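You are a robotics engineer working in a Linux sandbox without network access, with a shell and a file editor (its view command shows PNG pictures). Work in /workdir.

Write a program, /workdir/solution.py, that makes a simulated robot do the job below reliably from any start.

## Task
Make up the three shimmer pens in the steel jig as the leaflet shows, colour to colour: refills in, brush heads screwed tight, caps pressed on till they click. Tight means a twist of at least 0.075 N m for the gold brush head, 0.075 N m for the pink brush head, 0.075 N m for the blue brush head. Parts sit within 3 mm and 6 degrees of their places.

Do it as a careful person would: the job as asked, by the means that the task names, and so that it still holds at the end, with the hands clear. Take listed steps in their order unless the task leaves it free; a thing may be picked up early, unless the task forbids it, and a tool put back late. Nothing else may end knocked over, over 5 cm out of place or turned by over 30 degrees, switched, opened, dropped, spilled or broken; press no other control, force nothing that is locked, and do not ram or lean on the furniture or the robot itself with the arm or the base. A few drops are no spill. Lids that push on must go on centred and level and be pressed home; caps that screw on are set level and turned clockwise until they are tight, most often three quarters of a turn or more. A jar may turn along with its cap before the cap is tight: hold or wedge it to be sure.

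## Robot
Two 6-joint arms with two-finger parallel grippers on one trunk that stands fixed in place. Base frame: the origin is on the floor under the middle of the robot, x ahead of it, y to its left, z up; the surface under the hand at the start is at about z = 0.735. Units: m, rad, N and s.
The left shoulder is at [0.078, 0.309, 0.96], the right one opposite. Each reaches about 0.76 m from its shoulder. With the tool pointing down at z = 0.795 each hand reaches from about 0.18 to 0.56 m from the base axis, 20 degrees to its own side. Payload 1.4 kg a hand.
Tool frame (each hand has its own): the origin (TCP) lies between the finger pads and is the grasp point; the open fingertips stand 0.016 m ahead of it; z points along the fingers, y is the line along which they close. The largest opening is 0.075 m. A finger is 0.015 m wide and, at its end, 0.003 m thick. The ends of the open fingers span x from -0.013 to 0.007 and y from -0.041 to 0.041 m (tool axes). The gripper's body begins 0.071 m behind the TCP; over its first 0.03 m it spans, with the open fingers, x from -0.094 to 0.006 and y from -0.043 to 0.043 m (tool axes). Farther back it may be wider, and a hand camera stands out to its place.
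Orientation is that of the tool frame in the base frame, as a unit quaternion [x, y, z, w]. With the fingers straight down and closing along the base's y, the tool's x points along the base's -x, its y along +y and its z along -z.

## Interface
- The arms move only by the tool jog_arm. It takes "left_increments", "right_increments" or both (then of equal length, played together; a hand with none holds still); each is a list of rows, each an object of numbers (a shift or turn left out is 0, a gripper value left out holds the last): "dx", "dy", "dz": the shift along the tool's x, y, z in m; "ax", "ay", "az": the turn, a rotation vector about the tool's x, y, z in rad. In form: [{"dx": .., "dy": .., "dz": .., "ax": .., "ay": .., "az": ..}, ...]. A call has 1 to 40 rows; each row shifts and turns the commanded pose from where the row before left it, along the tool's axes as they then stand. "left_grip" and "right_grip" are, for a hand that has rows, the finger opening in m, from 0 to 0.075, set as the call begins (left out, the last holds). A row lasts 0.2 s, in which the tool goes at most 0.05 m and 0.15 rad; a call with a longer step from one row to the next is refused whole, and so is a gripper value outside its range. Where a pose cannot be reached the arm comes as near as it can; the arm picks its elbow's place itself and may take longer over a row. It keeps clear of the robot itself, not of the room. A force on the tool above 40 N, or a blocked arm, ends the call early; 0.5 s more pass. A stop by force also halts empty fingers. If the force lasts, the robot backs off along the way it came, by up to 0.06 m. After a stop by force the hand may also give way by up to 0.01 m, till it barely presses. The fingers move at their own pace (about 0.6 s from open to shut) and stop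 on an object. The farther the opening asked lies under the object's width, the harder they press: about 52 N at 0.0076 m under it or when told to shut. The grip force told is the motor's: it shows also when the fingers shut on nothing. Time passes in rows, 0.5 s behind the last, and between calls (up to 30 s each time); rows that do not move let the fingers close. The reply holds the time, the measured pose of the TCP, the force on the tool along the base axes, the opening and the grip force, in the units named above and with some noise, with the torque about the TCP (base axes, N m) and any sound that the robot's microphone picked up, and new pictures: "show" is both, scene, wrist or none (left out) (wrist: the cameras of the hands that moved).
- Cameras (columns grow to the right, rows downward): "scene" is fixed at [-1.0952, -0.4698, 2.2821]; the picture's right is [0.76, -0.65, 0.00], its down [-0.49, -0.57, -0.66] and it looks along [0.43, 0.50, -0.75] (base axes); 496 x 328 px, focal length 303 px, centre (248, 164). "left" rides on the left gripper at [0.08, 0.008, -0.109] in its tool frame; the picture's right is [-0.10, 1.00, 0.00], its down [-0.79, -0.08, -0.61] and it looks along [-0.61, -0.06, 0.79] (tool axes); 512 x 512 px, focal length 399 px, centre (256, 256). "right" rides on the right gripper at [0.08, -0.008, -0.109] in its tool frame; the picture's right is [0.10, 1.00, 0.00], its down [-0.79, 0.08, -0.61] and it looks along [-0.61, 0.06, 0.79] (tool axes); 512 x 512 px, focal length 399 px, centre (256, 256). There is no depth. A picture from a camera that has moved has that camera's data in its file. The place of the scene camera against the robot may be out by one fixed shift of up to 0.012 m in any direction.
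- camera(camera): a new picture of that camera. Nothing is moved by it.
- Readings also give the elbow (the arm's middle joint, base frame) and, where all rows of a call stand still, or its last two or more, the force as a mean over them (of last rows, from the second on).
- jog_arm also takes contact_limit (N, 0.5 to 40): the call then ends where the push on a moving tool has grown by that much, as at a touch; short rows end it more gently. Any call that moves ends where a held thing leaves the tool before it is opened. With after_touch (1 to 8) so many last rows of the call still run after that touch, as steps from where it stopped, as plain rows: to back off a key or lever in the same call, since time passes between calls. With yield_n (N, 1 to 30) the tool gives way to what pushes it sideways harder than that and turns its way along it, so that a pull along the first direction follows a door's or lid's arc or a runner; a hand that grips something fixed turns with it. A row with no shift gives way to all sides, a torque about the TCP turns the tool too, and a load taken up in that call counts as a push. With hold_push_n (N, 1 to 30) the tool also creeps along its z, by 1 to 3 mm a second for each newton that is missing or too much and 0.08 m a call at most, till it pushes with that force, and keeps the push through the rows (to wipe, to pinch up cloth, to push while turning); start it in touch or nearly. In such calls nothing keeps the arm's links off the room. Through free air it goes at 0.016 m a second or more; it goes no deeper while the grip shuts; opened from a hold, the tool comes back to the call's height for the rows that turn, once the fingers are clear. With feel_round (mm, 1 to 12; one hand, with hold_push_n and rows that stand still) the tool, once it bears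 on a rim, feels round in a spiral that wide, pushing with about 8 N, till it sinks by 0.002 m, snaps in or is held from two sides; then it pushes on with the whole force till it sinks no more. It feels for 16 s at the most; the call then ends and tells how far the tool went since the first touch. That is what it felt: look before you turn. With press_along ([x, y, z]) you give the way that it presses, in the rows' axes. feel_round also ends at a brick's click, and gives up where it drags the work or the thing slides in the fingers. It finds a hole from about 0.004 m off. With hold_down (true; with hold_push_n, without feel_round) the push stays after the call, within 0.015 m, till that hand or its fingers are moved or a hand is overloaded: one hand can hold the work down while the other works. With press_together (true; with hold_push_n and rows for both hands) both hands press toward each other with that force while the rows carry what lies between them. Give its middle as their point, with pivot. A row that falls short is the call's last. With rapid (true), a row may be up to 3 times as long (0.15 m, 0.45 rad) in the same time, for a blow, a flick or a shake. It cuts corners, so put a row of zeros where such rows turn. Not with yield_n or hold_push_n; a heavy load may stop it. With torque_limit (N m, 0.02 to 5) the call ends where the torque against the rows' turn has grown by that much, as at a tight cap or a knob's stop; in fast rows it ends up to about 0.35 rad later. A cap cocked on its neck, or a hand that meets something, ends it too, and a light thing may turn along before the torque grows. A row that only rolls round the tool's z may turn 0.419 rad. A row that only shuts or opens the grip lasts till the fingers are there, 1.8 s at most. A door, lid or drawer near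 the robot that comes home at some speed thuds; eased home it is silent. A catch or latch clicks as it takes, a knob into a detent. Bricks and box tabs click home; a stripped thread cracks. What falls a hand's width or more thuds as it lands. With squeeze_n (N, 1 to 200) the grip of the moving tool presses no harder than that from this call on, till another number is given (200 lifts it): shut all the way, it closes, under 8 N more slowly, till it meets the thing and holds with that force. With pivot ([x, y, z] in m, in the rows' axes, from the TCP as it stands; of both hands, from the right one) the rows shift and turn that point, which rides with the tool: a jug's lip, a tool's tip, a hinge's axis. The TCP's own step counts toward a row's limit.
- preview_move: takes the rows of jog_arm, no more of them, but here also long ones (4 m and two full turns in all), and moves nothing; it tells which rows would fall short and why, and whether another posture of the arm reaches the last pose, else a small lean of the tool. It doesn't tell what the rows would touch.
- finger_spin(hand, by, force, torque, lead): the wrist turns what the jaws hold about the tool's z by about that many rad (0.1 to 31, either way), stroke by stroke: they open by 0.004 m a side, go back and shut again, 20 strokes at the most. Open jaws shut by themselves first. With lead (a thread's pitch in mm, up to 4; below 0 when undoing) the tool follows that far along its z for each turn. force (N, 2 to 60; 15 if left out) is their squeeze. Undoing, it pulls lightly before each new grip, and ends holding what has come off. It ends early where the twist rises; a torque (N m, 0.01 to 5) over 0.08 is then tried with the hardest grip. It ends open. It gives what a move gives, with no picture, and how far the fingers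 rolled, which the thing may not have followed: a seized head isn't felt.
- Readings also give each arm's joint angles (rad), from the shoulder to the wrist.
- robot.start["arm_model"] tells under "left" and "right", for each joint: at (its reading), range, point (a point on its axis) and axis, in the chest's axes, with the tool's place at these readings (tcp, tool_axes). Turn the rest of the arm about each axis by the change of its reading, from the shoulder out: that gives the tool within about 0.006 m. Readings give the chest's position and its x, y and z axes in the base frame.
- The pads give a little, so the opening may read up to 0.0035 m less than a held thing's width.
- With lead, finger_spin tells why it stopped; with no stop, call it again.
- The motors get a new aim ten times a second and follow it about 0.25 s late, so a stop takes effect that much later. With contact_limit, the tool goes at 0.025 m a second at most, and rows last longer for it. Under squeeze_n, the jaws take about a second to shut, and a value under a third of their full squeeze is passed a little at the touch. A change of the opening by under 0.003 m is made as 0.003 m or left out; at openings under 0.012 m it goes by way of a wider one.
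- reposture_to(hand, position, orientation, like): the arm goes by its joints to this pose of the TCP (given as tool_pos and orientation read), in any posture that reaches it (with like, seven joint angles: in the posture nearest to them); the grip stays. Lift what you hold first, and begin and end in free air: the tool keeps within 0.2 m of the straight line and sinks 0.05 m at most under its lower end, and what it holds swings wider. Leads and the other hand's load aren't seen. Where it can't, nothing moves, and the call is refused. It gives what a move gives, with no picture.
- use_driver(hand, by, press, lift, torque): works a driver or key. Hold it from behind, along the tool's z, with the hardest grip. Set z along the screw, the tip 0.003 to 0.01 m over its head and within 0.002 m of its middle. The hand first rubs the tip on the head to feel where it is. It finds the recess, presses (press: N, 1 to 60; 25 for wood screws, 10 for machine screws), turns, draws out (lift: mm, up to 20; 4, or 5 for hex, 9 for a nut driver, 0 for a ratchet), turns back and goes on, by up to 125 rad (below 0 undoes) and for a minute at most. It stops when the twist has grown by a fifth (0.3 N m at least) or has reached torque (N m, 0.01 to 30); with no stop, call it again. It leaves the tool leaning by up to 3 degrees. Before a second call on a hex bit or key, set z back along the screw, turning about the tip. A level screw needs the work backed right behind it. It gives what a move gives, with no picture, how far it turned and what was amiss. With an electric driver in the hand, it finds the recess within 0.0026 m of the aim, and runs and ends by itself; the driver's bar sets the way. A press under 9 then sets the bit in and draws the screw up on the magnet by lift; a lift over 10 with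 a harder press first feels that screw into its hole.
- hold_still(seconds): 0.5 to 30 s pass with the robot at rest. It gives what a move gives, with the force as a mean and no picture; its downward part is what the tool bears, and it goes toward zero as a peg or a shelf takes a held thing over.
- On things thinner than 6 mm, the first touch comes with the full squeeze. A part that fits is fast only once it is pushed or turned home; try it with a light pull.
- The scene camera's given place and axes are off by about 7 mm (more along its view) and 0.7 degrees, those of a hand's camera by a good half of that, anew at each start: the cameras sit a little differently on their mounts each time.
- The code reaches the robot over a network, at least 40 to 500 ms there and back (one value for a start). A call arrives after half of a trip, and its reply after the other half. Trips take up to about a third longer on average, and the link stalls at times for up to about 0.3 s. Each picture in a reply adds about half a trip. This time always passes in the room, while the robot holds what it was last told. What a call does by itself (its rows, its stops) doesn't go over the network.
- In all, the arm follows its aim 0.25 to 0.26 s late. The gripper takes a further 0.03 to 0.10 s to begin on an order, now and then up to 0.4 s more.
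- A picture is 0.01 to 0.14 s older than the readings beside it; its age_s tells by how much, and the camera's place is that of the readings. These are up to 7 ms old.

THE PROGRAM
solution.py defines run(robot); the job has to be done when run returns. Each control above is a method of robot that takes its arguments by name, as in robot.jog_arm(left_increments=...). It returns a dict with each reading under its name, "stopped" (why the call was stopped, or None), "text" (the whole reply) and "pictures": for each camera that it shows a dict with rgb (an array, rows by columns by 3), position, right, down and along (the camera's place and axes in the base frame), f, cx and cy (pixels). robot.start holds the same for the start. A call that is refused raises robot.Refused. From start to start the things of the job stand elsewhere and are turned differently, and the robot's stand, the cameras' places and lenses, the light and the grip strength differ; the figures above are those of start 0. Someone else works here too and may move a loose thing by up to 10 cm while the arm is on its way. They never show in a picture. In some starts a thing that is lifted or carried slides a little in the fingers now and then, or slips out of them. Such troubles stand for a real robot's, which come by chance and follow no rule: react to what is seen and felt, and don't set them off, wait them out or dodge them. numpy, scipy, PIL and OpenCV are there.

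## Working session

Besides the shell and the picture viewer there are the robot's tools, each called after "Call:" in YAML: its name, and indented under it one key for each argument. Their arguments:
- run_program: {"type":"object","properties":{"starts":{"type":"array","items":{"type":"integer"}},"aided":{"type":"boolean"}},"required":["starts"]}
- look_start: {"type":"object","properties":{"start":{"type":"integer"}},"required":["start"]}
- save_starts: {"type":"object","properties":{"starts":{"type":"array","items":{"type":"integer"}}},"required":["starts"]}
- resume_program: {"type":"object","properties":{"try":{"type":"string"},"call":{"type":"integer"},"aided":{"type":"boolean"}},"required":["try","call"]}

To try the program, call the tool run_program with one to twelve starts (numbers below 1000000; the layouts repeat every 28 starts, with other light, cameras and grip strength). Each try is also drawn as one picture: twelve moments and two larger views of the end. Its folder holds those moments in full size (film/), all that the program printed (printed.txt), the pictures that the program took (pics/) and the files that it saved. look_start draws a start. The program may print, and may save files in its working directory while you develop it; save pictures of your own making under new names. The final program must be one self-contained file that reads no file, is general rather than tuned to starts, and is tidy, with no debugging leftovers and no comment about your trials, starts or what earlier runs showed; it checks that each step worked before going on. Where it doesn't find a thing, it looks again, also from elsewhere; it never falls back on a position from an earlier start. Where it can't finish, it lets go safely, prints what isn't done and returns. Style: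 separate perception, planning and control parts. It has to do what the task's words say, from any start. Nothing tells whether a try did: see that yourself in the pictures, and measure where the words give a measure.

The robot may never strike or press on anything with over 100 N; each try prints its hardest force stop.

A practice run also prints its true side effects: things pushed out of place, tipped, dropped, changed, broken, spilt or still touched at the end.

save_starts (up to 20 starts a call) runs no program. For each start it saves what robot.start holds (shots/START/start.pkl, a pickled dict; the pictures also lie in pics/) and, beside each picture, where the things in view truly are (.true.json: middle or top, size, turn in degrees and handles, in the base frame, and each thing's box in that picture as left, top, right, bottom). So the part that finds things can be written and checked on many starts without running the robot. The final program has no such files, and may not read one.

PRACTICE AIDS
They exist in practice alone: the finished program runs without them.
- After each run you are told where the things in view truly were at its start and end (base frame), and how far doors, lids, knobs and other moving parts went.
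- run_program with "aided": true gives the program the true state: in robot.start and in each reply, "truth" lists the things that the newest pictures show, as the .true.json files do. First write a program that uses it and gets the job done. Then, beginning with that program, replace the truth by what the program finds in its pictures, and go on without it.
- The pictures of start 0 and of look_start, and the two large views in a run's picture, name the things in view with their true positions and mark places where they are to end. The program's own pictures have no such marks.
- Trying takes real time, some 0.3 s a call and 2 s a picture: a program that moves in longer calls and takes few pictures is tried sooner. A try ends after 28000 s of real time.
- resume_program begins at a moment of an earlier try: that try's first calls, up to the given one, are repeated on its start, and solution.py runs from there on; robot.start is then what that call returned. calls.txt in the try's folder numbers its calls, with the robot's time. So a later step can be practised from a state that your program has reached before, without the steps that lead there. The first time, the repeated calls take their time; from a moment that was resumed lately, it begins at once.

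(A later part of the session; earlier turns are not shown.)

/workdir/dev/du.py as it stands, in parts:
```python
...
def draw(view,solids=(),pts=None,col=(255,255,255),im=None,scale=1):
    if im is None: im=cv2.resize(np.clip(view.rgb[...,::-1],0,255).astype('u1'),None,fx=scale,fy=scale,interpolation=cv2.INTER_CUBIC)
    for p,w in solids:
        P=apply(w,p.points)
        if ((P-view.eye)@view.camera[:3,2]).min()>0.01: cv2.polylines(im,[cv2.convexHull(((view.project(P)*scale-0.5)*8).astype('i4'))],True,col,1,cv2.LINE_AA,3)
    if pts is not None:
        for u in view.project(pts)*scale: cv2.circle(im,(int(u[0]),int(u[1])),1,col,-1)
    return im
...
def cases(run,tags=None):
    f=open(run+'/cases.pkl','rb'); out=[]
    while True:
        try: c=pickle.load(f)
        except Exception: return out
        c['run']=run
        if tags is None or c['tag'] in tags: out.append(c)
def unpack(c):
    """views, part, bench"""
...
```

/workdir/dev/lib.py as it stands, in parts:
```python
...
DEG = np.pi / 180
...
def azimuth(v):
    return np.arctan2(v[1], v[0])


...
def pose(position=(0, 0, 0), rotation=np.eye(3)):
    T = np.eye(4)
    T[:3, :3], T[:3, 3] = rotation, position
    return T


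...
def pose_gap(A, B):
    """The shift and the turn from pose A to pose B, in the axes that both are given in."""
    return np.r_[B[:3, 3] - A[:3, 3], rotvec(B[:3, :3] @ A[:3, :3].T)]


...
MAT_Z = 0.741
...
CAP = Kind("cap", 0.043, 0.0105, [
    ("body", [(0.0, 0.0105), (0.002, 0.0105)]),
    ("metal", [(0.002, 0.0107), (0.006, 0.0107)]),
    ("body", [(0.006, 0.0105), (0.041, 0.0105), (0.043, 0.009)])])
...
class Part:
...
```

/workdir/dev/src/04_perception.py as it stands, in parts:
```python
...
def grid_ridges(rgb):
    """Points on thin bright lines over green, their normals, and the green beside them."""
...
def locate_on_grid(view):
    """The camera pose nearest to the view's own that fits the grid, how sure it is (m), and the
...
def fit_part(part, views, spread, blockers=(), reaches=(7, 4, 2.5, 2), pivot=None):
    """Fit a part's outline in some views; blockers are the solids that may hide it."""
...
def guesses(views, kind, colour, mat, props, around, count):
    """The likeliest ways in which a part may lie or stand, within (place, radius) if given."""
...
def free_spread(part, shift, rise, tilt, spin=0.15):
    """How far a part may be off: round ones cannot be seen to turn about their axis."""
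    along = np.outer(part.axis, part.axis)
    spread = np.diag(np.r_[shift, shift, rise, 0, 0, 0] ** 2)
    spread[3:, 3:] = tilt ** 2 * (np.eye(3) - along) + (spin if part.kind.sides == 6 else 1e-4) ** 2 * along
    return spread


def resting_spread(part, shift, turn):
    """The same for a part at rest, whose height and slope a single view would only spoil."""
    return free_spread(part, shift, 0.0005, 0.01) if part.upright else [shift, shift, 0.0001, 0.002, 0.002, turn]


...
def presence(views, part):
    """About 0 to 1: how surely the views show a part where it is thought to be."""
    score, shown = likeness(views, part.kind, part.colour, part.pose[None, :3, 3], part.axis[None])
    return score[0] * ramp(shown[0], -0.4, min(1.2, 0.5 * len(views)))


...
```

View /tmp/m1.jpg

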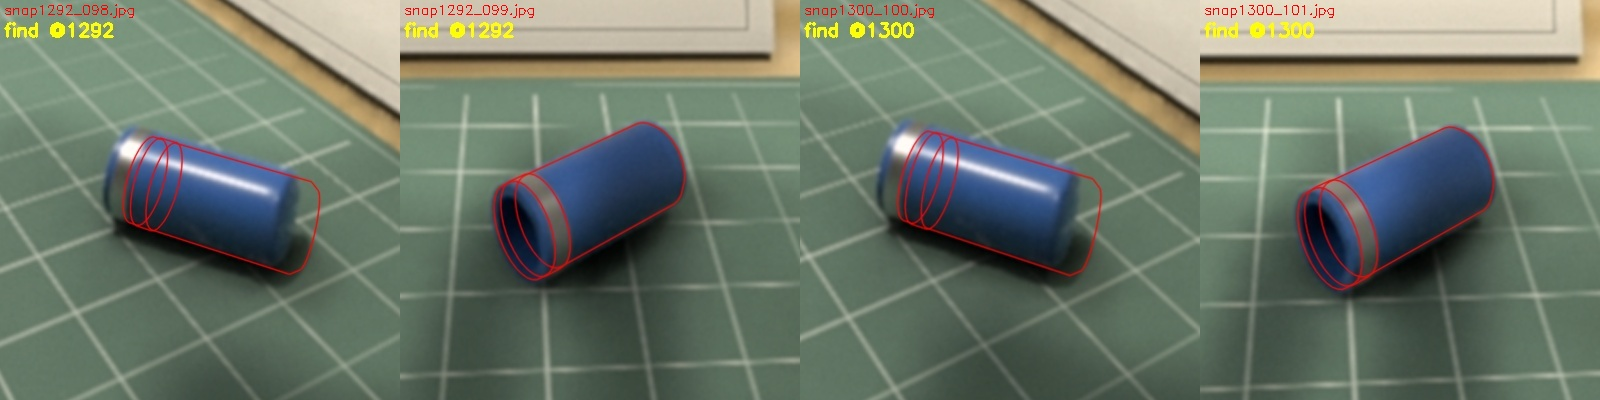

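```bash
cd /workdir/dev && sed -n 60,120p du.py; sed -n 56,211p src/04_perception.py; sed -n 80,179p src/03_kinematics.py
```

```text
def _picmap(run):
    calls=[int(l.split()[0]) for l in open(run+'/calls.txt') if l.split()[-1]=='camera']
    files=sorted((f for f in glob.glob(run+'/pics/*.png') if not f.split('/')[-1].startswith('000_')),key=lambda f:int(f.split('/')[-1].split('_')[0]))
    return dict(zip(calls[len(calls)-len(files):],files))
def picfile(run,call): return _picmap(run)[call]

KINDS={k.name:k for k in (BARREL,REFILL,HEAD,CAP)}; KINDS.update({'pen'+k.name:f.pen for k,f in FITTINGS.items()})
def cases(run,tags=None):
    f=open(run+'/cases.pkl','rb'); out=[]
    while True:
        try: c=pickle.load(f)
        except Exception: return out
        c['run']=run
        if tags is None or c['tag'] in tags: out.append(c)
def unpack(c):
    """views, part, bench"""
    pt=lambda t: t and Part(KINDS[t[0]],t[1],t[2].copy())
    views=[]
    for m in c['views']:
        v=View(loadpic(picfile(c['run'],m['call'])),m['camera'].copy()); v.rgb/=m['tint']; v.doubt=m['doubt']; v.side=m['side']; v.meta=m
        sh=(m['camera']-m['camera0'])[:3,3]; v.hands=[s for t,o in m['hands'] for s in hand_solids(shifted(t,sh),o)]; views.append(v)
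    b=Bench(None); b.mat=Mat(*c['mat']); b.jig=Jig(c['jig'][0].copy(),c['jig'][1]); b.racks=old_racks([w[:3,3] for w in c['stands']]) if 'stands' in c else [(Piece(p),np.eye(4)) for p in c['racks']]
    b.parts={(p.kind,p.colour):p for p in map(pt,c['parts'])}; b.pens={p.colour:p for p in map(pt,c['pens'])}; b.joined={(KINDS[k],h) for k,h in c['joined']}
    part=pt(c['part'])
    if c['tag']=='take': part=b.parts[part.kind,part.colour]
    return views,part,b
class View:
    """One hand picture with the camera's true pose in the world."""

    def __init__(self, picture, camera):
        self.rgb = picture["rgb"].astype(np.float32)
        self.focal = picture["f"]
        self.centre = np.array([picture["cx"], picture["cy"]])
        self.size = np.array(self.rgb.shape[1::-1])
        self.camera = camera
        self.hands = []
        self.doubt = np.inf
        self._maps = {}

    @property
    def eye(self):
        return self.camera[:3, 3]

    @property
    def on_grid(self):
        return self.doubt < np.inf

    def move(self, shift):
        self.camera = shifted(self.camera, shift)
        self.hands = [(piece, shifted(where, shift)) for piece, where in self.hands]

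    def project(self, points):
        local = (points - self.eye) @ self.camera[:3, :3]
        return local[..., :2] / np.maximum(local[..., 2:], 1e-3) * self.focal + self.centre

    def own_rays(self, uv):
        return np.c_[(uv - self.centre) / self.focal, np.ones(len(uv))]

    def on_plane(self, uv, z):
        rays = self.own_rays(uv) @ self.camera[:3, :3].T
        return self.eye + rays * ((z - self.eye[2]) / np.minimum(rays[:, 2:], -1e-6))

    def within(self, uv, margin=2):
        return ((uv > margin) & (uv < self.size - margin)).all(axis=-1)

    def paint_map(self, paint):
        if paint not in self._maps:
            like = paint_likeness(cv2.GaussianBlur(self.rgb, (0, 0), 0.7), paint)
            self._maps[paint] = like.astype(np.float32)
        return self._maps[paint]

    def open_map(self):
        """1 where no hand is in the way."""
        if "open" not in self._maps:
            mask = np.ones(self.size[::-1], np.uint8)
            for piece, where in self.hands:
                points = apply(where, piece.points)
                if ((points - self.eye) @ self.camera[:3, 2]).min() > 0.01:
                    cv2.fillConvexPoly(mask, cv2.convexHull(self.project(points).astype(np.int32)), 0)
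            mask[[0, -1]] = mask[:, [0, -1]] = 0
            self._maps["open"] = cv2.erode(mask, np.ones((5, 5), np.uint8)).astype(np.float32)
        return self._maps["open"]


# ---- the camera's pose from the mat's grid ----

def grid_ridges(rgb):
    """Points on thin bright lines over green, their normals, and the green beside them."""
    grey = cv2.GaussianBlur(rgb.mean(axis=2), (0, 0), 1.1)
    gx, gy = cv2.Sobel(grey, -1, 1, 0, ksize=1) / 2, cv2.Sobel(grey, -1, 0, 1, ksize=1) / 2
    xx, yy = cv2.Sobel(grey, -1, 2, 0, ksize=1), cv2.Sobel(grey, -1, 0, 2, ksize=1)
    xy = cv2.Sobel(gx, -1, 0, 1, ksize=1) / 2
    root = np.hypot(xx - yy, 2 * xy)
    across, along = (xx + yy - root) / 2, (xx + yy + root) / 2
    ridge = (across < -1.0) & (np.abs(along) < -0.5 * across)
    ridge[:4] = ridge[-4:] = ridge[:, :4] = ridge[:, -4:] = False
    v, u = np.nonzero(ridge)
    if len(u) < 100:
        return None
    angle = np.arctan2(*[cv2.GaussianBlur(c * ridge, (0, 0), 2.2)[v, u] for c in (-2 * xy, yy - xx)]) / 2
    normal = np.c_[np.cos(angle), np.sin(angle)]
    offset = normal * (-(gx[v, u] * normal[:, 0] + gy[v, u] * normal[:, 1]) / across[v, u])[:, None]
    uv = np.c_[u, v] + 0.5 + offset
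    smooth = cv2.GaussianBlur(rgb, (0, 0), 0.9)
    sides = sample(smooth, np.array([uv + 3.5 * normal, uv - 3.5 * normal]))
    r, g, b = np.moveaxis(sides, -1, 0)
    level = sides.mean(axis=2)
    keep = (((g > 1.05 * r + 2) & (g > 0.85 * b) & (g > 30)).all(axis=0) & (np.abs(offset) <= 0.55).all(axis=1)
            & (np.abs(level[0] - level[1]) < 0.8 * (grey[v, u] - level.mean(axis=0)) + 2))
    uv, normal, green = uv[keep], normal[keep], sides.mean(axis=0)[keep]
    if len(uv) < 100:
        return None
    i, j = cKDTree(uv).query_pairs(16, output_type="ndarray").T
    alike = np.abs((normal[i] * normal[j]).sum(axis=1)) > 0.93
    i, j = np.r_[i[alike], j[alike]], np.r_[j[alike], i[alike]]
    dx, dy = (uv[j] - uv[i]).T
    for width in (2.2, 0.9):
        inside = np.abs(dx * normal[i, 0] + dy * normal[i, 1]) < width
        n, sx, sy, xx, yy, xy = [np.bincount(i, inside * term, len(uv))
                                 for term in (1.0, dx, dy, dx * dx, dy * dy, dx * dy)]
        xx, yy, xy = xx - sx * sx / (n + 1), yy - sy * sy / (n + 1), xy - sx * sy / (n + 1)
        angle = np.arctan2(2 * xy, xx - yy) / 2
        normal = np.c_[-np.sin(angle), np.cos(angle)]
    long = xx + yy > 300
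    return uv[long], normal[long], green[long]


def weighted_step(jacobian, residual, weight, damping):
    weighted = (jacobian * weight[:, None]).T
    information = weighted @ jacobian + damping
    return -np.linalg.solve(information, weighted @ residual), information


def locate_on_grid(view):
    """The camera pose nearest to the view's own that fits the grid, how sure it is (m), and the
    mat's colour; or None."""
    found = grid_ridges(view.rgb)
    if found is None or len(found[0]) < 200:
        return None
    uv, normal, green = found
    rays = view.own_rays(uv)
    planes = unit(np.cross(rays, np.c_[-normal[:, 1], normal[:, 0], np.zeros(len(uv))]))
    R, eye = view.camera[:3, :3], view.eye.copy()
    for scale in (0.2, 0.12, 0.08, 0.05, 0.03, 0.02, 0.015, 0.015):
        world = planes @ R.T
        runs = (np.abs(world[:, 1]) < np.abs(world[:, 0])).astype(int)
        miss = world[np.arange(len(runs)), runs]
        step, _ = weighted_step(np.cross(world, np.eye(3)[runs]), miss,
                                (1 + (miss / scale) ** 2) ** -2, 0.03 * np.eye(3))
        R = rot(step) @ R
    keep = (np.abs(miss) < 0.05) & (rays @ R[2] < -0.15)
    rays, runs, green = rays[keep], runs[keep], green[keep]
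    if np.bincount(runs, minlength=2).min() < 40:
        return None
    crossed, index, lines = 1 - runs, np.arange(len(runs)), np.eye(3)[runs]
    world = unit(rays @ R.T)
    slope, weight = world[index, crossed] / -world[:, 2], world[:, 2] ** 4
    heights = eye[2] - MAT_Z + np.arange(-0.025, 0.025, 0.0007)
    waves = np.array([np.exp(2j * np.pi / GRID_PITCH * np.outer(heights, slope[own])) @ weight[own]
                      / weight[own].sum() for own in (crossed == 0, crossed == 1)])
    best = np.abs(waves).sum(axis=0).argmax()
    eye = np.r_[-np.angle(waves[:, best]) * GRID_PITCH / (2 * np.pi), heights[best] + MAT_Z]
    for scale in (4, 3, 2, 1.5, 1, 0.7, 0.5, 0.4, 0.4, 0.4):
        world = rays @ R.T
        to_line = world * ((MAT_Z - eye[2]) / world[:, 2:])
        to_line[index, crossed] -= wrap((eye + to_line)[index, crossed], GRID_PITCH)
        plane = np.cross(to_line, lines)
        per_pixel = np.linalg.norm((plane @ R)[:, :2], axis=1) / view.focal
        miss = (plane * world).sum(axis=1) / per_pixel
        jacobian = np.c_[np.cross(world, lines), np.cross(world, plane)] / per_pixel[:, None]
        step, information = weighted_step(jacobian, miss, (1 + (miss / scale) ** 2) ** -2, 10 * np.eye(6))
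        eye, R = eye + step[:3], rot(step[3:]) @ R
    fits = np.abs(miss) < 0.7
    if min(fits[runs == 0].mean(), fits[runs == 1].mean()) < 0.75:
        return None
    eye[:2] = view.eye[:2] + wrap(eye[:2] - view.eye[:2], GRID_PITCH)
    doubt = np.sqrt(np.trace(np.linalg.inv(information)[:3, :3]))
    return pose(eye, R), doubt, np.median(green[fits], axis=0)


# ---- fitting outlines to edges ----



class Calibration:
    """Where a tool truly is in the world for given joint readings, learnt from pictures.

    The unknowns: the pose of the arm's base, six joint offsets and the give of two wrist joints
    under the hand's weight.
    """
    SPREAD = np.r_[0.02, 0.02, 0.006, 0.012, 0.015, 0.02, 0.015, 0.015, 0.015, 0.06, 0.06, 0.06,
                   0.003, 0.003]
    USUAL = np.r_[np.zeros(12), 0.007, 0.007]
    BACKLASH = np.array([0.0025, 0.0, 0.0, 0.0028, 0.0034, 0.0022])
    NOISE = np.r_[[0.0006] * 3, [0.002] * 3]
    HAND_WEIGHT, HAND_MIDDLE = 12.0, np.array([-0.04, 0.0, -0.115])

    def __init__(self, chain):
        self.chain = chain
        self.values = self.USUAL.copy()
        self.covariance = np.diag(self.SPREAD ** 2)
        self.sightings = []
        self.last_miss = None

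    def _terms(self, q, lead):
        """The joints' turn by backlash, with the aim leading them so far, and the weight's torque on them."""
        torque = -self.HAND_WEIGHT * self.chain.jacobian(q, self.HAND_MIDDLE)[2]
        return self.BACKLASH * np.tanh((torque - STIFFNESS * lead) / 0.2), torque

    def _model(self, q, slack, torque):
        """The modelled tool pose and its derivatives by the unknowns."""
        true = q + slack + self.values[6:12]
        true[3:5] += self.values[12:] * torque[3:5]
        tool, points, axes = self.chain.frames(true)
        foot = self.chain.points[0]
        base = shifted(turned(np.eye(4), self.values[3:6], foot), self.values[:3])
        joints = np.vstack([np.cross(axes, tool[:3, 3] - points).T, axes.T])
        tilt = np.vstack([np.cross(np.eye(3), tool[:3, 3] - foot).T, np.eye(3)])
        return base @ tool, np.hstack([np.eye(6)[:, :3], tilt, joints, joints[:, 3:5] * torque[3:5]])

    def tool(self, q, lead=0.0):
        tool = self._model(q, *self._terms(q, lead))[0]
        if self.last_miss is None:
            return tool
        where, miss = self.last_miss
        return tool @ from_twist(miss * np.exp(-np.sum((q - where) ** 2) / 0.35 ** 2))

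    def joints(self, tool, lead=0.0):
        """The joint readings at which the tool truly has this pose, or None."""
        q = self.chain.inverse(shifted(tool, -self.values[:3]))
        if q is None:
            q = self.chain.inverse(shifted(tool, -0.04 * unit((tool[:3, 3] - self.chain.points[0]) * (1, 1, 0))))
        for _ in range(3):
            if q is None:
                break
            q = self.chain.inverse(tool @ inv(self.tool(q, lead)) @ self.chain.forward(q))
        return q

    def learn(self, q, lead, tool, doubt):
        """Take in that the tool was seen at this pose, give or take whole cells of the grid.

        Gives the pose in its likeliest cell, or None if it is too unsure or too far off.
        """
        terms = self._terms(q, lead)
        model, derivatives = self._model(q, *terms)
        noise = self.NOISE * np.hypot(1, doubt / 0.0003)
        scatter = derivatives @ self.covariance @ derivatives.T + np.diag(noise ** 2)
        miss = pose_gap(model, tool)
        likely = scatter[:2, 2:] @ np.linalg.solve(scatter[2:, 2:], miss[2:])
        cells = np.r_[likely + wrap(miss[:2] - likely, GRID_PITCH) - miss[:2], 0]
        tool, miss = shifted(tool, cells), miss + np.r_[cells, 0, 0, 0]
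        if doubt > 0.001 or miss @ np.linalg.solve(scatter, miss) > 400:
            return None
        near = [s for s in self.sightings if np.abs(s[0] - q).max() < 0.08]
        if len(near) >= 2:
            self.sightings = [s for s in self.sightings if s is not near[0]]
        self.sightings = self.sightings[-60:] + [(q.copy(), terms, tool, noise)]
        for _ in range(3 if len(self.sightings) < 6 else 1):
            self._refit()
        self.pin(q, lead, tool)
        return tool

    def pin(self, q, lead, tool):
        """Have the model give this very pose at these readings."""
        self.last_miss = q.copy(), to_twist(inv(self._model(q, *self._terms(q, lead))[0]) @ tool)

    def _refit(self):
        rows, misses = [np.diag(1 / self.SPREAD)], [(self.USUAL - self.values) / self.SPREAD]
        for q, terms, seen, noise in self.sightings:
            model, derivatives = self._model(q, *terms)
            miss = pose_gap(model, seen) / noise
            trust = 1 / np.sqrt(1 + miss @ miss / 30) if len(self.sightings) >= 6 else 1.0
            rows.append(trust * derivatives / noise[:, None])
            misses.append(trust * miss)
        rows = np.vstack(rows)
        self.covariance = np.linalg.inv(rows.T @ rows)
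        self.values += self.covariance @ rows.T @ np.concatenate(misses)

    def move_world(self, shift):
        """Count the grid's cells from another crossing."""
        self.values[:3] += shift
        self.sightings = [(q, terms, shifted(tool, shift), noise) for q, terms, tool, noise in self.sightings]
```

```bash
cd /workdir/dev && cat > t67.py <<'EOF'
from du import *
run='/workdir/runs/044_start100'
C=cases(run,['find'])
for c in C[-12:]:
    print([ (m['call'],m['side'],'%.2f'%(m['doubt']*1e3),np.round(m['camera'][:3,3]*1e3)) for m in c['views']])
c=[c for c in C if c['views'][-1]['call']>=1290][0]
views,part,b=unpack(c)
for v in views:
    g=locate_on_grid(v); r=grid_ridges(v.rgb); print(v.meta['call'],len(r[0]), None if g is None else (pose_gap(v.camera,g[0])*1e3,g[1]*1e3))
ims=[]
for v in views:
    im=draw(v,scale=1.5); r=grid_ridges(v.rgb)
    for u in r[0]*1.5: cv2.circle(im,(int(u[0]),int(u[1])),0,(0,0,255),-1)
    gx,gy=np.meshgrid(np.arange(0.4,0.73,0.02),np.arange(-0.26,0.3,0.02)); im=draw(v,pts=np.c_[gx.ravel(),gy.ravel(),np.full(gx.size,MAT_Z)],im=im,scale=1.5,col=(0,255,255))
    ims.append(im)
cv2.imwrite('/tmp/m1.jpg',np.hstack(ims))
EOF
OMP_NUM_THREADS=1 python3 t67.py; sed -n 474,534p src/04_perception.py; sed -n 601,660p src/04_perception.py
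```

```text
[(1166, 'right', '0.11', array([ 524., -243.,  915.])), (1170, 'right', '0.14', array([461., -90., 915.]))]
[(1193, 'right', '0.21', array([ 327., -326.,  942.])), (1197, 'right', '0.23', array([ 289., -194.,  940.]))]
[(1288, 'right', '0.12', array([ 548., -226.,  888.])), (1292, 'right', '0.22', array([477., -48., 894.]))]
[(1296, 'right', '0.12', array([ 552., -218.,  888.])), (1300, 'right', '0.21', array([484., -47., 889.]))]
[(1304, 'right', '0.12', array([ 555., -218.,  888.])), (1308, 'right', '0.20', array([484., -48., 888.]))]
[(1312, 'right', '0.12', array([ 554., -219.,  888.])), (1316, 'right', '0.20', array([483., -47., 887.]))]
[(1320, 'right', '0.12', array([ 556., -218.,  888.])), (1324, 'right', '0.20', array([482., -49., 888.]))]
[(1328, 'right', '0.11', array([ 552., -218.,  885.])), (1332, 'right', '0.21', array([482., -47., 889.]))]
[(1336, 'right', '0.12', array([ 555., -218.,  888.])), (1340, 'right', '0.20', array([483., -47., 889.]))]
[(1344, 'right', '0.12', array([ 557., -217.,  887.])), (1348, 'right', '0.21', array([483., -47., 889.]))]
[(1352, 'right', '0.13', array([ 558., -217.,  889.])), (1356, 'right', '0.19', array([479., -49., 886.]))]
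[(1360, 'right', '0.12', array([ 556., -217.,  887.])), (1364, 'right', '0.19', array([480., -47., 887.]))]
1288 5181 (array([ 0., -0.,  0., -0.,  0., -0.]), np.float64(0.1179920420606826))
1292 3591 (array([ 0., -0.,  0.,  0.,  0.,  0.]), np.float64(0.2171239952796448))


def postures(kind, props):
    """How a part may rest on the floor, on a prop, or with one end on each: the height of its
    anchor, its possible axes, and for a prop the solid and how near to it the anchor has to be."""
    def sloping(*pitches):
        yaws = np.arange(0, 360, 10 if kind.length > 0.06 else 15) * DEG
        return [heading(yaw) * np.cos(pitch) + np.sin(pitch) * Z for pitch in pitches for yaw in yaws]

    lying = sloping(0.0, -NOSE_DOWN) if kind is HEAD else sloping(0.0)
    yield kind.radius, lying, None, np.inf
    yield kind.anchor, [Z, -Z][:1 + (kind is CAP)], None, np.inf
    for prop in props:
        level = apply(prop[1], prop[0].points)[:, 2].max() - MAT_Z
        yield level + kind.radius, lying, prop, 0.005
        yield level + kind.anchor, [Z, -Z], prop, 0.001
        for share in (1.0, 0.7) if kind.length > 0.06 else ():
            pitch = np.arcsin(level / (share * kind.length))
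            yield kind.radius + level / share / 2, sloping(pitch, -pitch), prop, kind.length / 2


def guesses(views, kind, colour, mat, props, around, count):
    """The likeliest ways in which a part may lie or stand, within (place, radius) if given."""
    origins, axes = [], []
    for height, ways, prop, near in postures(kind, props):
        thin = 1 + (len(ways) > 2)
        cells = np.argwhere(plan_map(views, colour, MAT_Z + height)[0][::thin, ::thin] > 0.45) * thin
        places = PLAN_CORNER + PLAN_STEP * cells
        places = np.c_[places, mat.floor(places)][places[:, 0] < mat.high[0]]
        if around:
            places = places[np.linalg.norm((places - around[0])[:, :2], axis=1) < around[1]]
        if prop:
            places = places[distance_to([prop], places + 0.005 * Z) < near]
        origins += [places + height * Z - kind.anchor * way for way in ways]
        axes += [np.tile(way, (len(places), 1)) for way in ways]
    origins, axes = np.vstack(origins), np.vstack(axes)
    if not len(origins):
        return []
    score, shown = np.hstack([likeness(views, kind, colour, origins[i:i + 4000], axes[i:i + 4000])
                              for i in range(0, len(origins), 4000)])
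    score, found = score * ramp(shown, -0.4, min(1.2, 0.5 * len(views))), []
    while len(found) < count and score.max() > 0.3:
        i = score.argmax()
        found.append(Part(kind, colour, axis_pose(origins[i], axes[i])))
        score[(np.linalg.norm(origins - origins[i], axis=1) < 0.025) & (axes @ axes[i] > 0.7)] = 0
    return found


def free_spread(part, shift, rise, tilt, spin=0.15):
    """How far a part may be off: round ones cannot be seen to turn about their axis."""
    along = np.outer(part.axis, part.axis)
    spread = np.diag(np.r_[shift, shift, rise, 0, 0, 0] ** 2)
    spread[3:, 3:] = tilt ** 2 * (np.eye(3) - along) + (spin if part.kind.sides == 6 else 1e-4) ** 2 * along
    return spread


def resting_spread(part, shift, turn):
    """The same for a part at rest, whose height and slope a single view would only spoil."""
    return free_spread(part, shift, 0.0005, 0.01) if part.upright else [shift, shift, 0.0001, 0.002, 0.002, turn]


def best_spin(part, views, blockers):
    """A six-sided part turned about its axis to have its edges where the views show steps in its shading."""
    if part.kind.sides != 6:
        return part
    outward = np.array([heading(angle * DEG) for angle in range(0, 360, 2)]) @ part.pose[:3, :3].T
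    points = part.at(np.arange(0.008, 0.074, 0.003)[:, None, None]) + part.kind.profile[0][1][0][1] * outward
    votes = np.zeros(len(outward))
    for view in views:
        hiding = [(*solid, 0.001) for solid in list(blockers) + view.hands]
        seen = unhidden(view, points.reshape(-1, 3), hiding).reshape(points.shape[:2])
        shade = np.log(sample(view.rgb, view.project(points)) + 20)
        step = ((np.roll(shade, 2, axis=1) - np.roll(shade, -2, axis=1)) * seen[..., None]).mean(axis=0)
        sight = view.eye - part.middle
        facing = outward @ unit(sight - part.axis * (sight @ part.axis))
        votes += np.sqrt(np.linalg.norm(step, axis=1)) * ramp(facing, 0.55, 0.8) / np.linalg.norm(sight) ** 2
    spin = wrap(2 * DEG * votes.reshape(6, -1).sum(axis=0).argmax(), 60 * DEG)
    return Part(part.kind, part.colour, part.pose @ pose(rotation=rot(spin * Z)))


def sightings(views, kind, colour, mat, blockers, around, props):
    """The places where a part may be, as (quality, part), the best first."""
    found = []
    for part in guesses(views, kind, colour, mat, props, around, 4):
        useful = [view for view in views if sample(view.open_map(), view.project(part.middle[None]))[0] > 0.5]
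        useful = sorted(useful, key=lambda view: np.linalg.norm(view.eye - part.middle))[:4]
        for shift in (0.004, 0.001)[:1 + (kind is BARREL)]:
            part = best_spin(part, useful, blockers)
            fit = fit_part(part, useful, free_spread(part, shift, 0.002, 40 * shift, 0.03), blockers)
            part.pose = fit.pose
        balls = part.balls()
        propped = (distance_to(props, balls[:, :3]) - balls[:, 3]).min() < 0.005
        grounded = ((propped or abs(part.bottom - mat.floor(part.middle)) < 0.008)
                    and distance_to(blockers, balls[:, :3]).min() > 0)
        banded = 0.15 * (band_evidence(useful, part) - 0.3) if kind is CAP else 0.0
        found.append(((presence(views, part) * (0.5 + 0.5 * fit.support) + banded) * grounded, part))
    return sorted(found, key=lambda sighting: -sighting[0])


def overlap(one, other):
    a, b = one.balls(), other.balls()
    return (np.linalg.norm(a[:, None, :3] - b[:, :3], axis=2) < 0.6 * (a[:, 3:] + b[:, 3])).any()


def find_parts(views, kinds, colour, mat, known, blockers, around, props):
    """The parts of one colour that best explain the views together, beside those known."""
    options = [[(quality, part) for quality, part in sightings(views, kind, colour, mat, blockers, around, props)
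                if quality > 0.36 and not any(overlap(part, other) for other in known)] + [(0.25, None)]
               for kind in kinds]
    trace('options', colour, [[(round(float(q), 2), p and (p.middle[:2] * 1e3).round().tolist()) for q, p in o[:-1]] for o in options])  # DEV
    fitting = [choice for choice in itertools.product(*options)
               if not any(a and b and overlap(a, b) for (_, a), (_, b) in itertools.combinations(choice, 2))]
    return [part for _, part in max(fitting, key=lambda choice: sum(q for q, _ in choice)) if part]
```

View /tmp/m1.jpg

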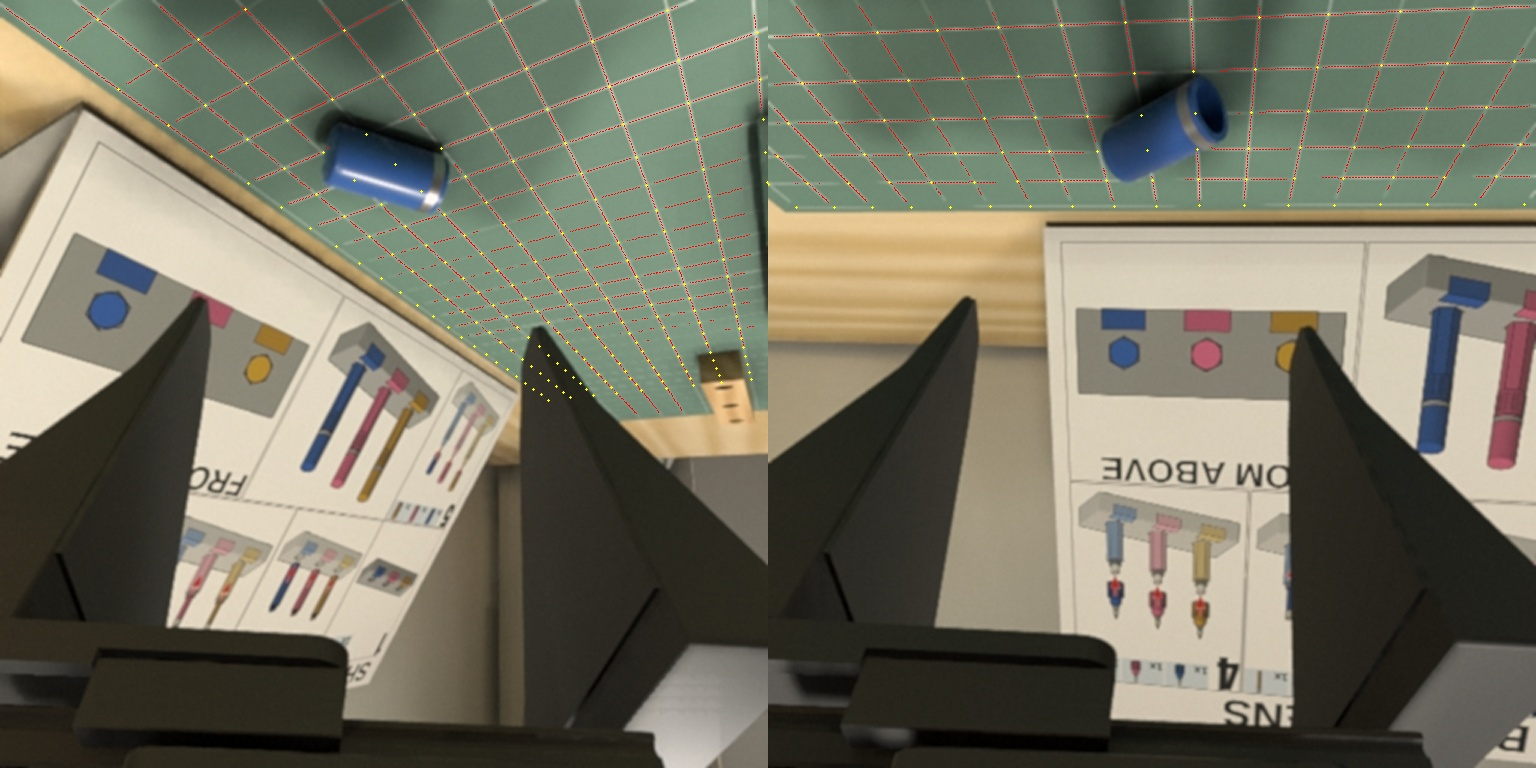

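```bash
cd /workdir/dev && cat > t67.py <<'EOF'
from du import *
run='/workdir/runs/044_start100'
C=cases(run,['find'])
c=[c for c in C if c['views'][-1]['call']>=1290][0]
views,part,b=unpack(c)
print('spot',part.pose[:3,3]*1e3)
for V in ([views[0]],[views[1]],views):
    for g in guesses(V,CAP,'blue',b.mat,[],(part.pose[:3,3],0.04),4):
        f=fit_part(g,V,free_spread(g,0.004,0.002,0.16,0.03),[]); p=Part(CAP,'blue',f.pose)
        f2=fit_part(g,V,resting_spread(g,0.004,0.16),[],(12,7,4,2.5,2)); p2=Part(CAP,'blue',f2.pose)
        print(len(V),g.middle*1e3,'%.0f'%(azimuth(g.axis)/DEG),'->',p.middle*1e3,p.axis,'%.2f %.2f'%(f.support,presence(V,p)),'| flat',p2.middle*1e3,p2.axis,'%.2f %.2f'%(f2.support,presence(V,p2)))
EOF
OMP_NUM_THREADS=1 python3 t67.py; sed -n 212,348p src/04_perception.py; sed -n 438,473p src/04_perception.py; sed -n 535,560p src/04_perception.py
```

```text
spot [655.39 -73.15 751.51]
1 [656.  -68.  751.5] -45 -> [657.09 -71.7  751.51] [ 0.63 -0.78 -0.06] 0.95 0.66 | flat [657.25 -71.8  751.5 ] [ 0.56 -0.83 -0.  ] 0.91 0.68
1 [660.  -80.  751.5] 120 -> [659.4  -77.93 752.82] [-0.52  0.85 -0.04] 0.58 0.82 | flat [660.14 -76.12 751.5 ] [-0.56  0.83 -0.  ] 0.59 0.75
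1 [668.  -76.  751.5] -135 -> [665.9  -78.95 751.24] [-0.69 -0.71  0.15] 0.41 0.48 | flat [673.71 -71.2  751.51] [-0.69 -0.73  0.  ] 0.14 0.51
1 [652.  -68.  751.5] 45 -> [652.69 -65.92 752.26] [0.65 0.76 0.02] 0.22 0.35 | flat [642.95 -75.29 751.49] [0.68 0.73 0.  ] 0.21 0.39
1 [660.  -76.  751.5] -60 -> [657.92 -72.   750.98] [ 0.57 -0.82 -0.01] 0.93 0.64 | flat [657.33 -71.97 751.5 ] [ 0.56 -0.83 -0.  ] 0.95 0.64
1 [668.  -84.  751.5] 135 -> [667.42 -86.02 751.94] [-0.55  0.83 -0.11] 0.26 0.62 | flat [666.82 -86.2  751.5 ] [-0.57  0.82  0.  ] 0.26 0.63
1 [650.  -78.  805.5] 0 -> [649.38 -82.04 804.75] [ 0.14 -0.05  0.99] 0.18 -0.08 | flat [646.65 -82.07 805.4 ] [-0. -0.  1.] 0.19 -0.11
1 [660.  -84.  751.5] 15 -> [660.06 -85.43 751.34] [ 0.97  0.23 -0.03] 0.15 0.55 | flat [660.45 -84.67 751.5 ] [0.98 0.2  0.  ] 0.16 0.55
2 [660.  -76.  751.5] -60 -> [662.49 -72.46 747.66] [ 0.56 -0.83 -0.  ] 0.60 0.65 | flat [657.38 -71.95 751.49] [ 0.56 -0.83 -0.  ] 0.90 0.66
2 [660.  -76.  751.5] 135 -> [660.25 -76.64 751.68] [-0.7   0.7   0.15] 0.57 0.72 | flat [656.6  -71.21 751.54] [-0.56  0.83  0.  ] 0.61 0.65
2 [664.  -84.  751.5] 75 -> [661.16 -82.33 754.45] [ 0.43  0.86 -0.27] 0.28 0.52 | flat [663.25 -80.31 751.5 ] [ 0.42  0.91 -0.  ] 0.19 0.51
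2 [668.  -76.  751.5] -135 -> [668.63 -77.12 751.4 ] [-0.7  -0.69  0.19] 0.28 0.49 | flat [669.34 -77.97 751.49] [-0.78 -0.63  0.  ] 0.13 0.57
def find_edges(view, uv, normals, paints, reach, leeway):
    """How far along each outward normal the edge of its paint lies, and whether one was found.

    A strong edge of another colour counts for a little, and one beyond a point's leeway for less.
    Over a long reach, those edges are preferred that one shift of the whole outline would meet.
    """
    steps = np.arange(-reach - 2.5, reach + 2.6, 0.5)
    line = uv[:, None] + steps[:, None] * normals[:, None]
    profile = np.mean([sample(view.rgb, line + k * normals[:, None, ::-1] * (-1, 1)) for k in range(-2, 3)], axis=0)
    change = profile[:, 2:] - profile[:, :-2]
    grey = change.mean(axis=2, keepdims=True)
    strength = np.sqrt(grey[..., 0] ** 2 + 1.5 * ((change - grey) ** 2).sum(axis=2))
    like = np.zeros(profile.shape[:2])
    for paint in set(paints):
        like[paints == paint] = rim_likeness(profile[paints == paint], paint)
    middle, offsets, rows = strength[:, 4:-4], steps[5:-5], np.arange(len(uv))[:, None]
    fitting = np.maximum(like[:, 1:-9], like[:, :-10]) - 0.85 * np.minimum(like[:, 9:-1], like[:, 10:])
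    anyhow = 0.33 * ~np.isin(paints, ("dark", "black"))[:, None]
    peak = (middle >= strength[:, 3:-5]) & (middle >= strength[:, 5:-3])
    score = peak * np.sqrt(middle) * (anyhow + (1 - anyhow) * np.maximum(fitting, 0))
    likely = np.exp(-0.5 * (offsets / leeway[:, None]) ** 2)
    expected, width = 0.0, reach
    if reach > 3:
        shifts = np.array(list(itertools.product(np.arange(-reach, reach + 0.1), repeat=2)))
        shifts = shifts[np.linalg.norm(shifts, axis=1) <= reach]
        votes = cv2.GaussianBlur(ramp(score, 0.6, 2.0) * likely, (9, 1), 2.2)
        votes = votes[rows, np.round(2 * (normals @ shifts.T + reach)).astype(int)]
        expected, width = normals @ shifts[votes.sum(axis=0).argmax(), :, None], 1.5 + reach / 5
    score = score * likely * np.exp(-0.5 * ((offsets - expected) / width) ** 2)
    best, around = score.argmax(axis=1)[:, None], np.arange(-2, 3)
    mass = np.maximum(strength[rows, best + 4 + around] - 0.5 * middle[rows, best], 0)
    return offsets[best[:, 0]] + 0.5 * (mass @ around) / (mass.sum(axis=1) + 1e-6), score.max(axis=1) > 0.9


def along_segments(view, starts, ends, spacing):
    """Points spaced evenly in the picture along a chain of segments, with their normals."""
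    span = view.project(ends) - view.project(starts)
    lengths = np.linalg.norm(span, axis=1)
    edges = np.r_[0, np.cumsum(lengths)]
    marks = np.arange(spacing / 2, min(edges[-1], 4000), spacing)
    i = np.searchsorted(edges, marks) - 1
    share = ((marks - edges[i]) / lengths[i])[:, None]
    return starts[i] + share * (ends[i] - starts[i]), unit(span[i] @ [[0, -1], [1, 0]])


def unhidden(view, points, blockers):
    """Which points the view shows; blockers are (piece, pose, margin)."""
    seen = view.within(view.project(points), 6)
    for piece, where, grow in blockers:
        if seen.any():
            local = inv(where)
            seen[seen] = ~piece.hides(apply(local, view.eye), apply(local, points[seen]), grow)
    return seen


def plainly_shown(view, points, solids):
    """Which points a view shows from near enough, and with room about them, to know a part there."""
    roomy = sample(cv2.erode(view.open_map(), np.ones((45, 45), np.uint8)), view.project(points)) > 0.5
    return (roomy & unhidden(view, points, [(*solid, 0.0) for solid in solids])
            & (np.linalg.norm(points - view.eye, axis=1) < 0.42))


def outline(view, piece, where, blockers):
    """Points on a piece's outline that the view can see, with their outward normals."""
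    points = apply(where, piece.points)
    hull = points[cv2.convexHull(view.project(points).astype(np.float32), returnPoints=False)[:, 0]]
    points, normals = along_segments(view, hull, np.roll(hull, -1, axis=0), 2.5)
    seen = unhidden(view, points, [b for b in blockers if b[0] is not piece or b[1] is not where])
    return points[seen], normals[seen]


@dataclass
class Fit:
    pose: np.ndarray
    count: int = 0
    asked: int = 0

    @property
    def support(self):
        """The share of the visible outline that lies on edges."""
        return self.count / max(self.asked, 1)

    def unless(self, other):
        """This fit, unless another is clearly better."""
        return other if other.count > 1.15 * self.count else self


def fit_pose(marks, views, start, spread, pivot, reaches, zoom=1e-5):
    """Move a thing from 'start' till its marks lie on edges in the views.

    marks(view, pose) lists (points, normals, paint). 'spread' says how far the thing may shift and
    turn about the pivot, along and about the world's axes, as six figures or a covariance. In each
    view it may look bolder by a little and larger by a share of 'zoom', which then tells no distance.
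    """
    spread = np.asarray(spread, float)
    spread = block_diag(spread if spread.ndim == 2 else np.diag(spread ** 2),
                        np.diag(np.tile([0.12, zoom], len(views)) ** 2))
    prior, state, where = np.linalg.inv(spread), np.zeros(len(spread)), start
    for reach in reaches:
        rows, gaps, asked = [], [], 0
        for view, own, (bold, size) in zip(views, np.eye(len(views)), state[6:].reshape(-1, 2)):
            points, normals, paints = map(np.concatenate, zip(*[(points, normals, np.full(len(points), paint))
                                                                for points, normals, paint in marks(view, where)]))
            asked += len(points)
            if not len(points):
                continue
            uv = view.project(points)
            swell = np.c_[np.ones(len(uv)), (normals * (uv - view.project(pivot + state[:3]))).sum(axis=1)]
            local = (points - view.eye) @ view.camera[:3, :3]
            pull = np.c_[normals, -(normals * local[:, :2]).sum(axis=1) / local[:, 2]]
            pull = (pull * view.focal / local[:, 2:]) @ view.camera[:3, :3].T
            effect = np.c_[pull, np.cross(points - pivot - state[:3], pull), np.kron(own, swell)]
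            leeway = np.hypot(1.5, 2.5 * np.sqrt((effect @ spread * effect).sum(axis=1)))
            swollen = uv + normals * (swell @ (bold, size))[:, None]
            gap, found = find_edges(view, swollen, normals, paints, reach, leeway)
            rows.append(effect[found])
            gaps.append(gap[found])
        if sum(map(len, gaps)) < 8:
            return Fit(start, 0, asked)
        rows, gaps, step = np.vstack(rows), np.concatenate(gaps), np.zeros(len(state))
        for scale in (reach, reach / 2, max(reach / 4, 0.5), max(reach / 6, 0.5)):
            weighted = rows.T * (1 + ((gaps - rows @ step) / scale) ** 2) ** -2 / 0.8 ** 2
            step = np.linalg.solve(weighted @ rows + prior, weighted @ gaps - prior @ state)
        state = state + step
        where = shifted(turned(start, state[3:6], pivot), state[:3])
    return Fit(where, int((np.abs(gaps - rows @ step) < 1.0).sum()), asked)


def fit_part(part, views, spread, blockers=(), reaches=(7, 4, 2.5, 2), pivot=None):
    """Fit a part's outline in some views; blockers are the solids that may hide it."""
    def marks(view, where):
        hiding = ([(piece, where, -0.0001) for piece in part.kind.pieces] + [(*solid, 0.0005) for solid in blockers]
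                  + [(*solid, 0.0) for solid in view.hands])
        for piece in part.kind.pieces:
            yield *outline(view, piece, where, hiding), part.colour if piece.paint == "body" else piece.paint
    return fit_pose(marks, views, part.pose, spread, part.middle if pivot is None else pivot, reaches, 0.012)

# ---- the parts ----

def likeness(views, kind, colour, origins, axes):
    """How well parts so placed would explain the paints seen, about 0 to 1, and how much of
    them is seen, in whole views."""
    step = 1 + len(kind.heights) // 16
    heights, radii, paints = kind.heights[::step], kind.radii[::step], kind.paints[::step]
    body, count = paints == "body", len(heights)
    sideways = np.r_[-0.6 * radii, 0 * radii, 0.6 * radii, -radii - 0.003, radii + 0.003,
                     np.tile([-0.5, 0, 0.5], 2) * kind.radius]
    inside = np.arange(len(sideways)) < 3 * count
    own = np.r_[np.tile(body, 3), np.zeros(2 * count + 6, bool)]
    white = np.r_[np.zeros(count, bool), paints == "white", np.zeros(3 * count + 6, bool)]
    groups = np.array([own, white, inside & ~own, ~inside], np.float32)
    groups[3, -6:] = 2.0
    sums, weights, shown = 0.0, 0.0, 0.0
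    for view in views:
        sight = view.eye - origins - axes * kind.length / 2
        distance = np.linalg.norm(sight, axis=1, keepdims=True)
        near = np.minimum(0.3 / distance, 1.5) * ramp(distance, 0.52, 0.42)
        cosine = np.abs((unit(sight) * axes).sum(axis=1, keepdims=True))
        beyond = (0.003 + radii[[0, -1]] * cosine) / np.sqrt(np.maximum(1 - cosine ** 2, 0.1))
        along = np.hstack([np.tile(heights, (len(origins), 5)),
                           np.repeat((0, kind.length) + beyond * (-1, 1), 3, axis=1)])
        uv = view.project(origins[:, None] + along[..., None] * axes[:, None]
                          + sideways[:, None] * unit(np.cross(axes, sight))[:, None])
        racked = (axes[:, 2:] > 0.9) & (origins[:, 2:] + along < MAT_Z + 0.027) & (kind.length > 0.06)
        seen = sample(view.open_map(), uv) * near * ~racked
        like = sample(view.paint_map(colour), uv) * seen
        terms = like @ groups.T
        if white.any():
            terms[:, 1] = (sample(view.paint_map("white"), uv[:, white]) * seen[:, white]).sum(axis=1)
        sums, weights, shown = sums + terms, weights + seen @ groups.T, shown + seen.mean(axis=1)
    shares = sums / (weights + 0.3)
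    worth = np.array([1.0 - 0.15 * white.any(), 0.15, -0.25, -0.9])
    return shares @ worth, shown
def band_evidence(views, cap):
    """From -1 to 1: whether a cap shows its metal band near the end where it should be, not the other."""
    heights = np.arange(-0.012, CAP.length + 0.0121, 0.001)
    sums, weight = np.zeros((2, len(heights))), np.zeros(len(heights))
    for view in views:
        sight = view.eye - cap.middle
        side = np.cross(cap.axis, unit(sight))
        angles = np.linspace(-0.9, 0.9, 7)[:, None]
        ring = CAP.radius * (np.cos(angles) * np.cross(unit(side), cap.axis) + np.sin(angles) * unit(side))
        uv = view.project(cap.at(heights[:, None])[:, None] + ring)
        seen = sample(view.open_map(), uv) * (side @ side) * (0.2 / np.linalg.norm(sight)) ** 2
        sums += [(sample(view.paint_map(paint), uv) * seen).sum(axis=1) for paint in (cap.colour, "metal")]
        weight += seen.sum(axis=1)
    body, metal = sums / (weight + 0.5)

    def band(body, metal):
        return ((np.minimum(body[7:], body[:-7] + 0.6 * metal[3:-4]) - body[3:-4])[:24]).max()
    return band(body, metal) - band(body[::-1], metal[::-1])


def presence(views, part):
    """About 0 to 1: how surely the views show a part where it is thought to be."""
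    score, shown = likeness(views, part.kind, part.colour, part.pose[None, :3, 3], part.axis[None])
    return score[0] * ramp(shown[0], -0.4, min(1.2, 0.5 * len(views)))
```

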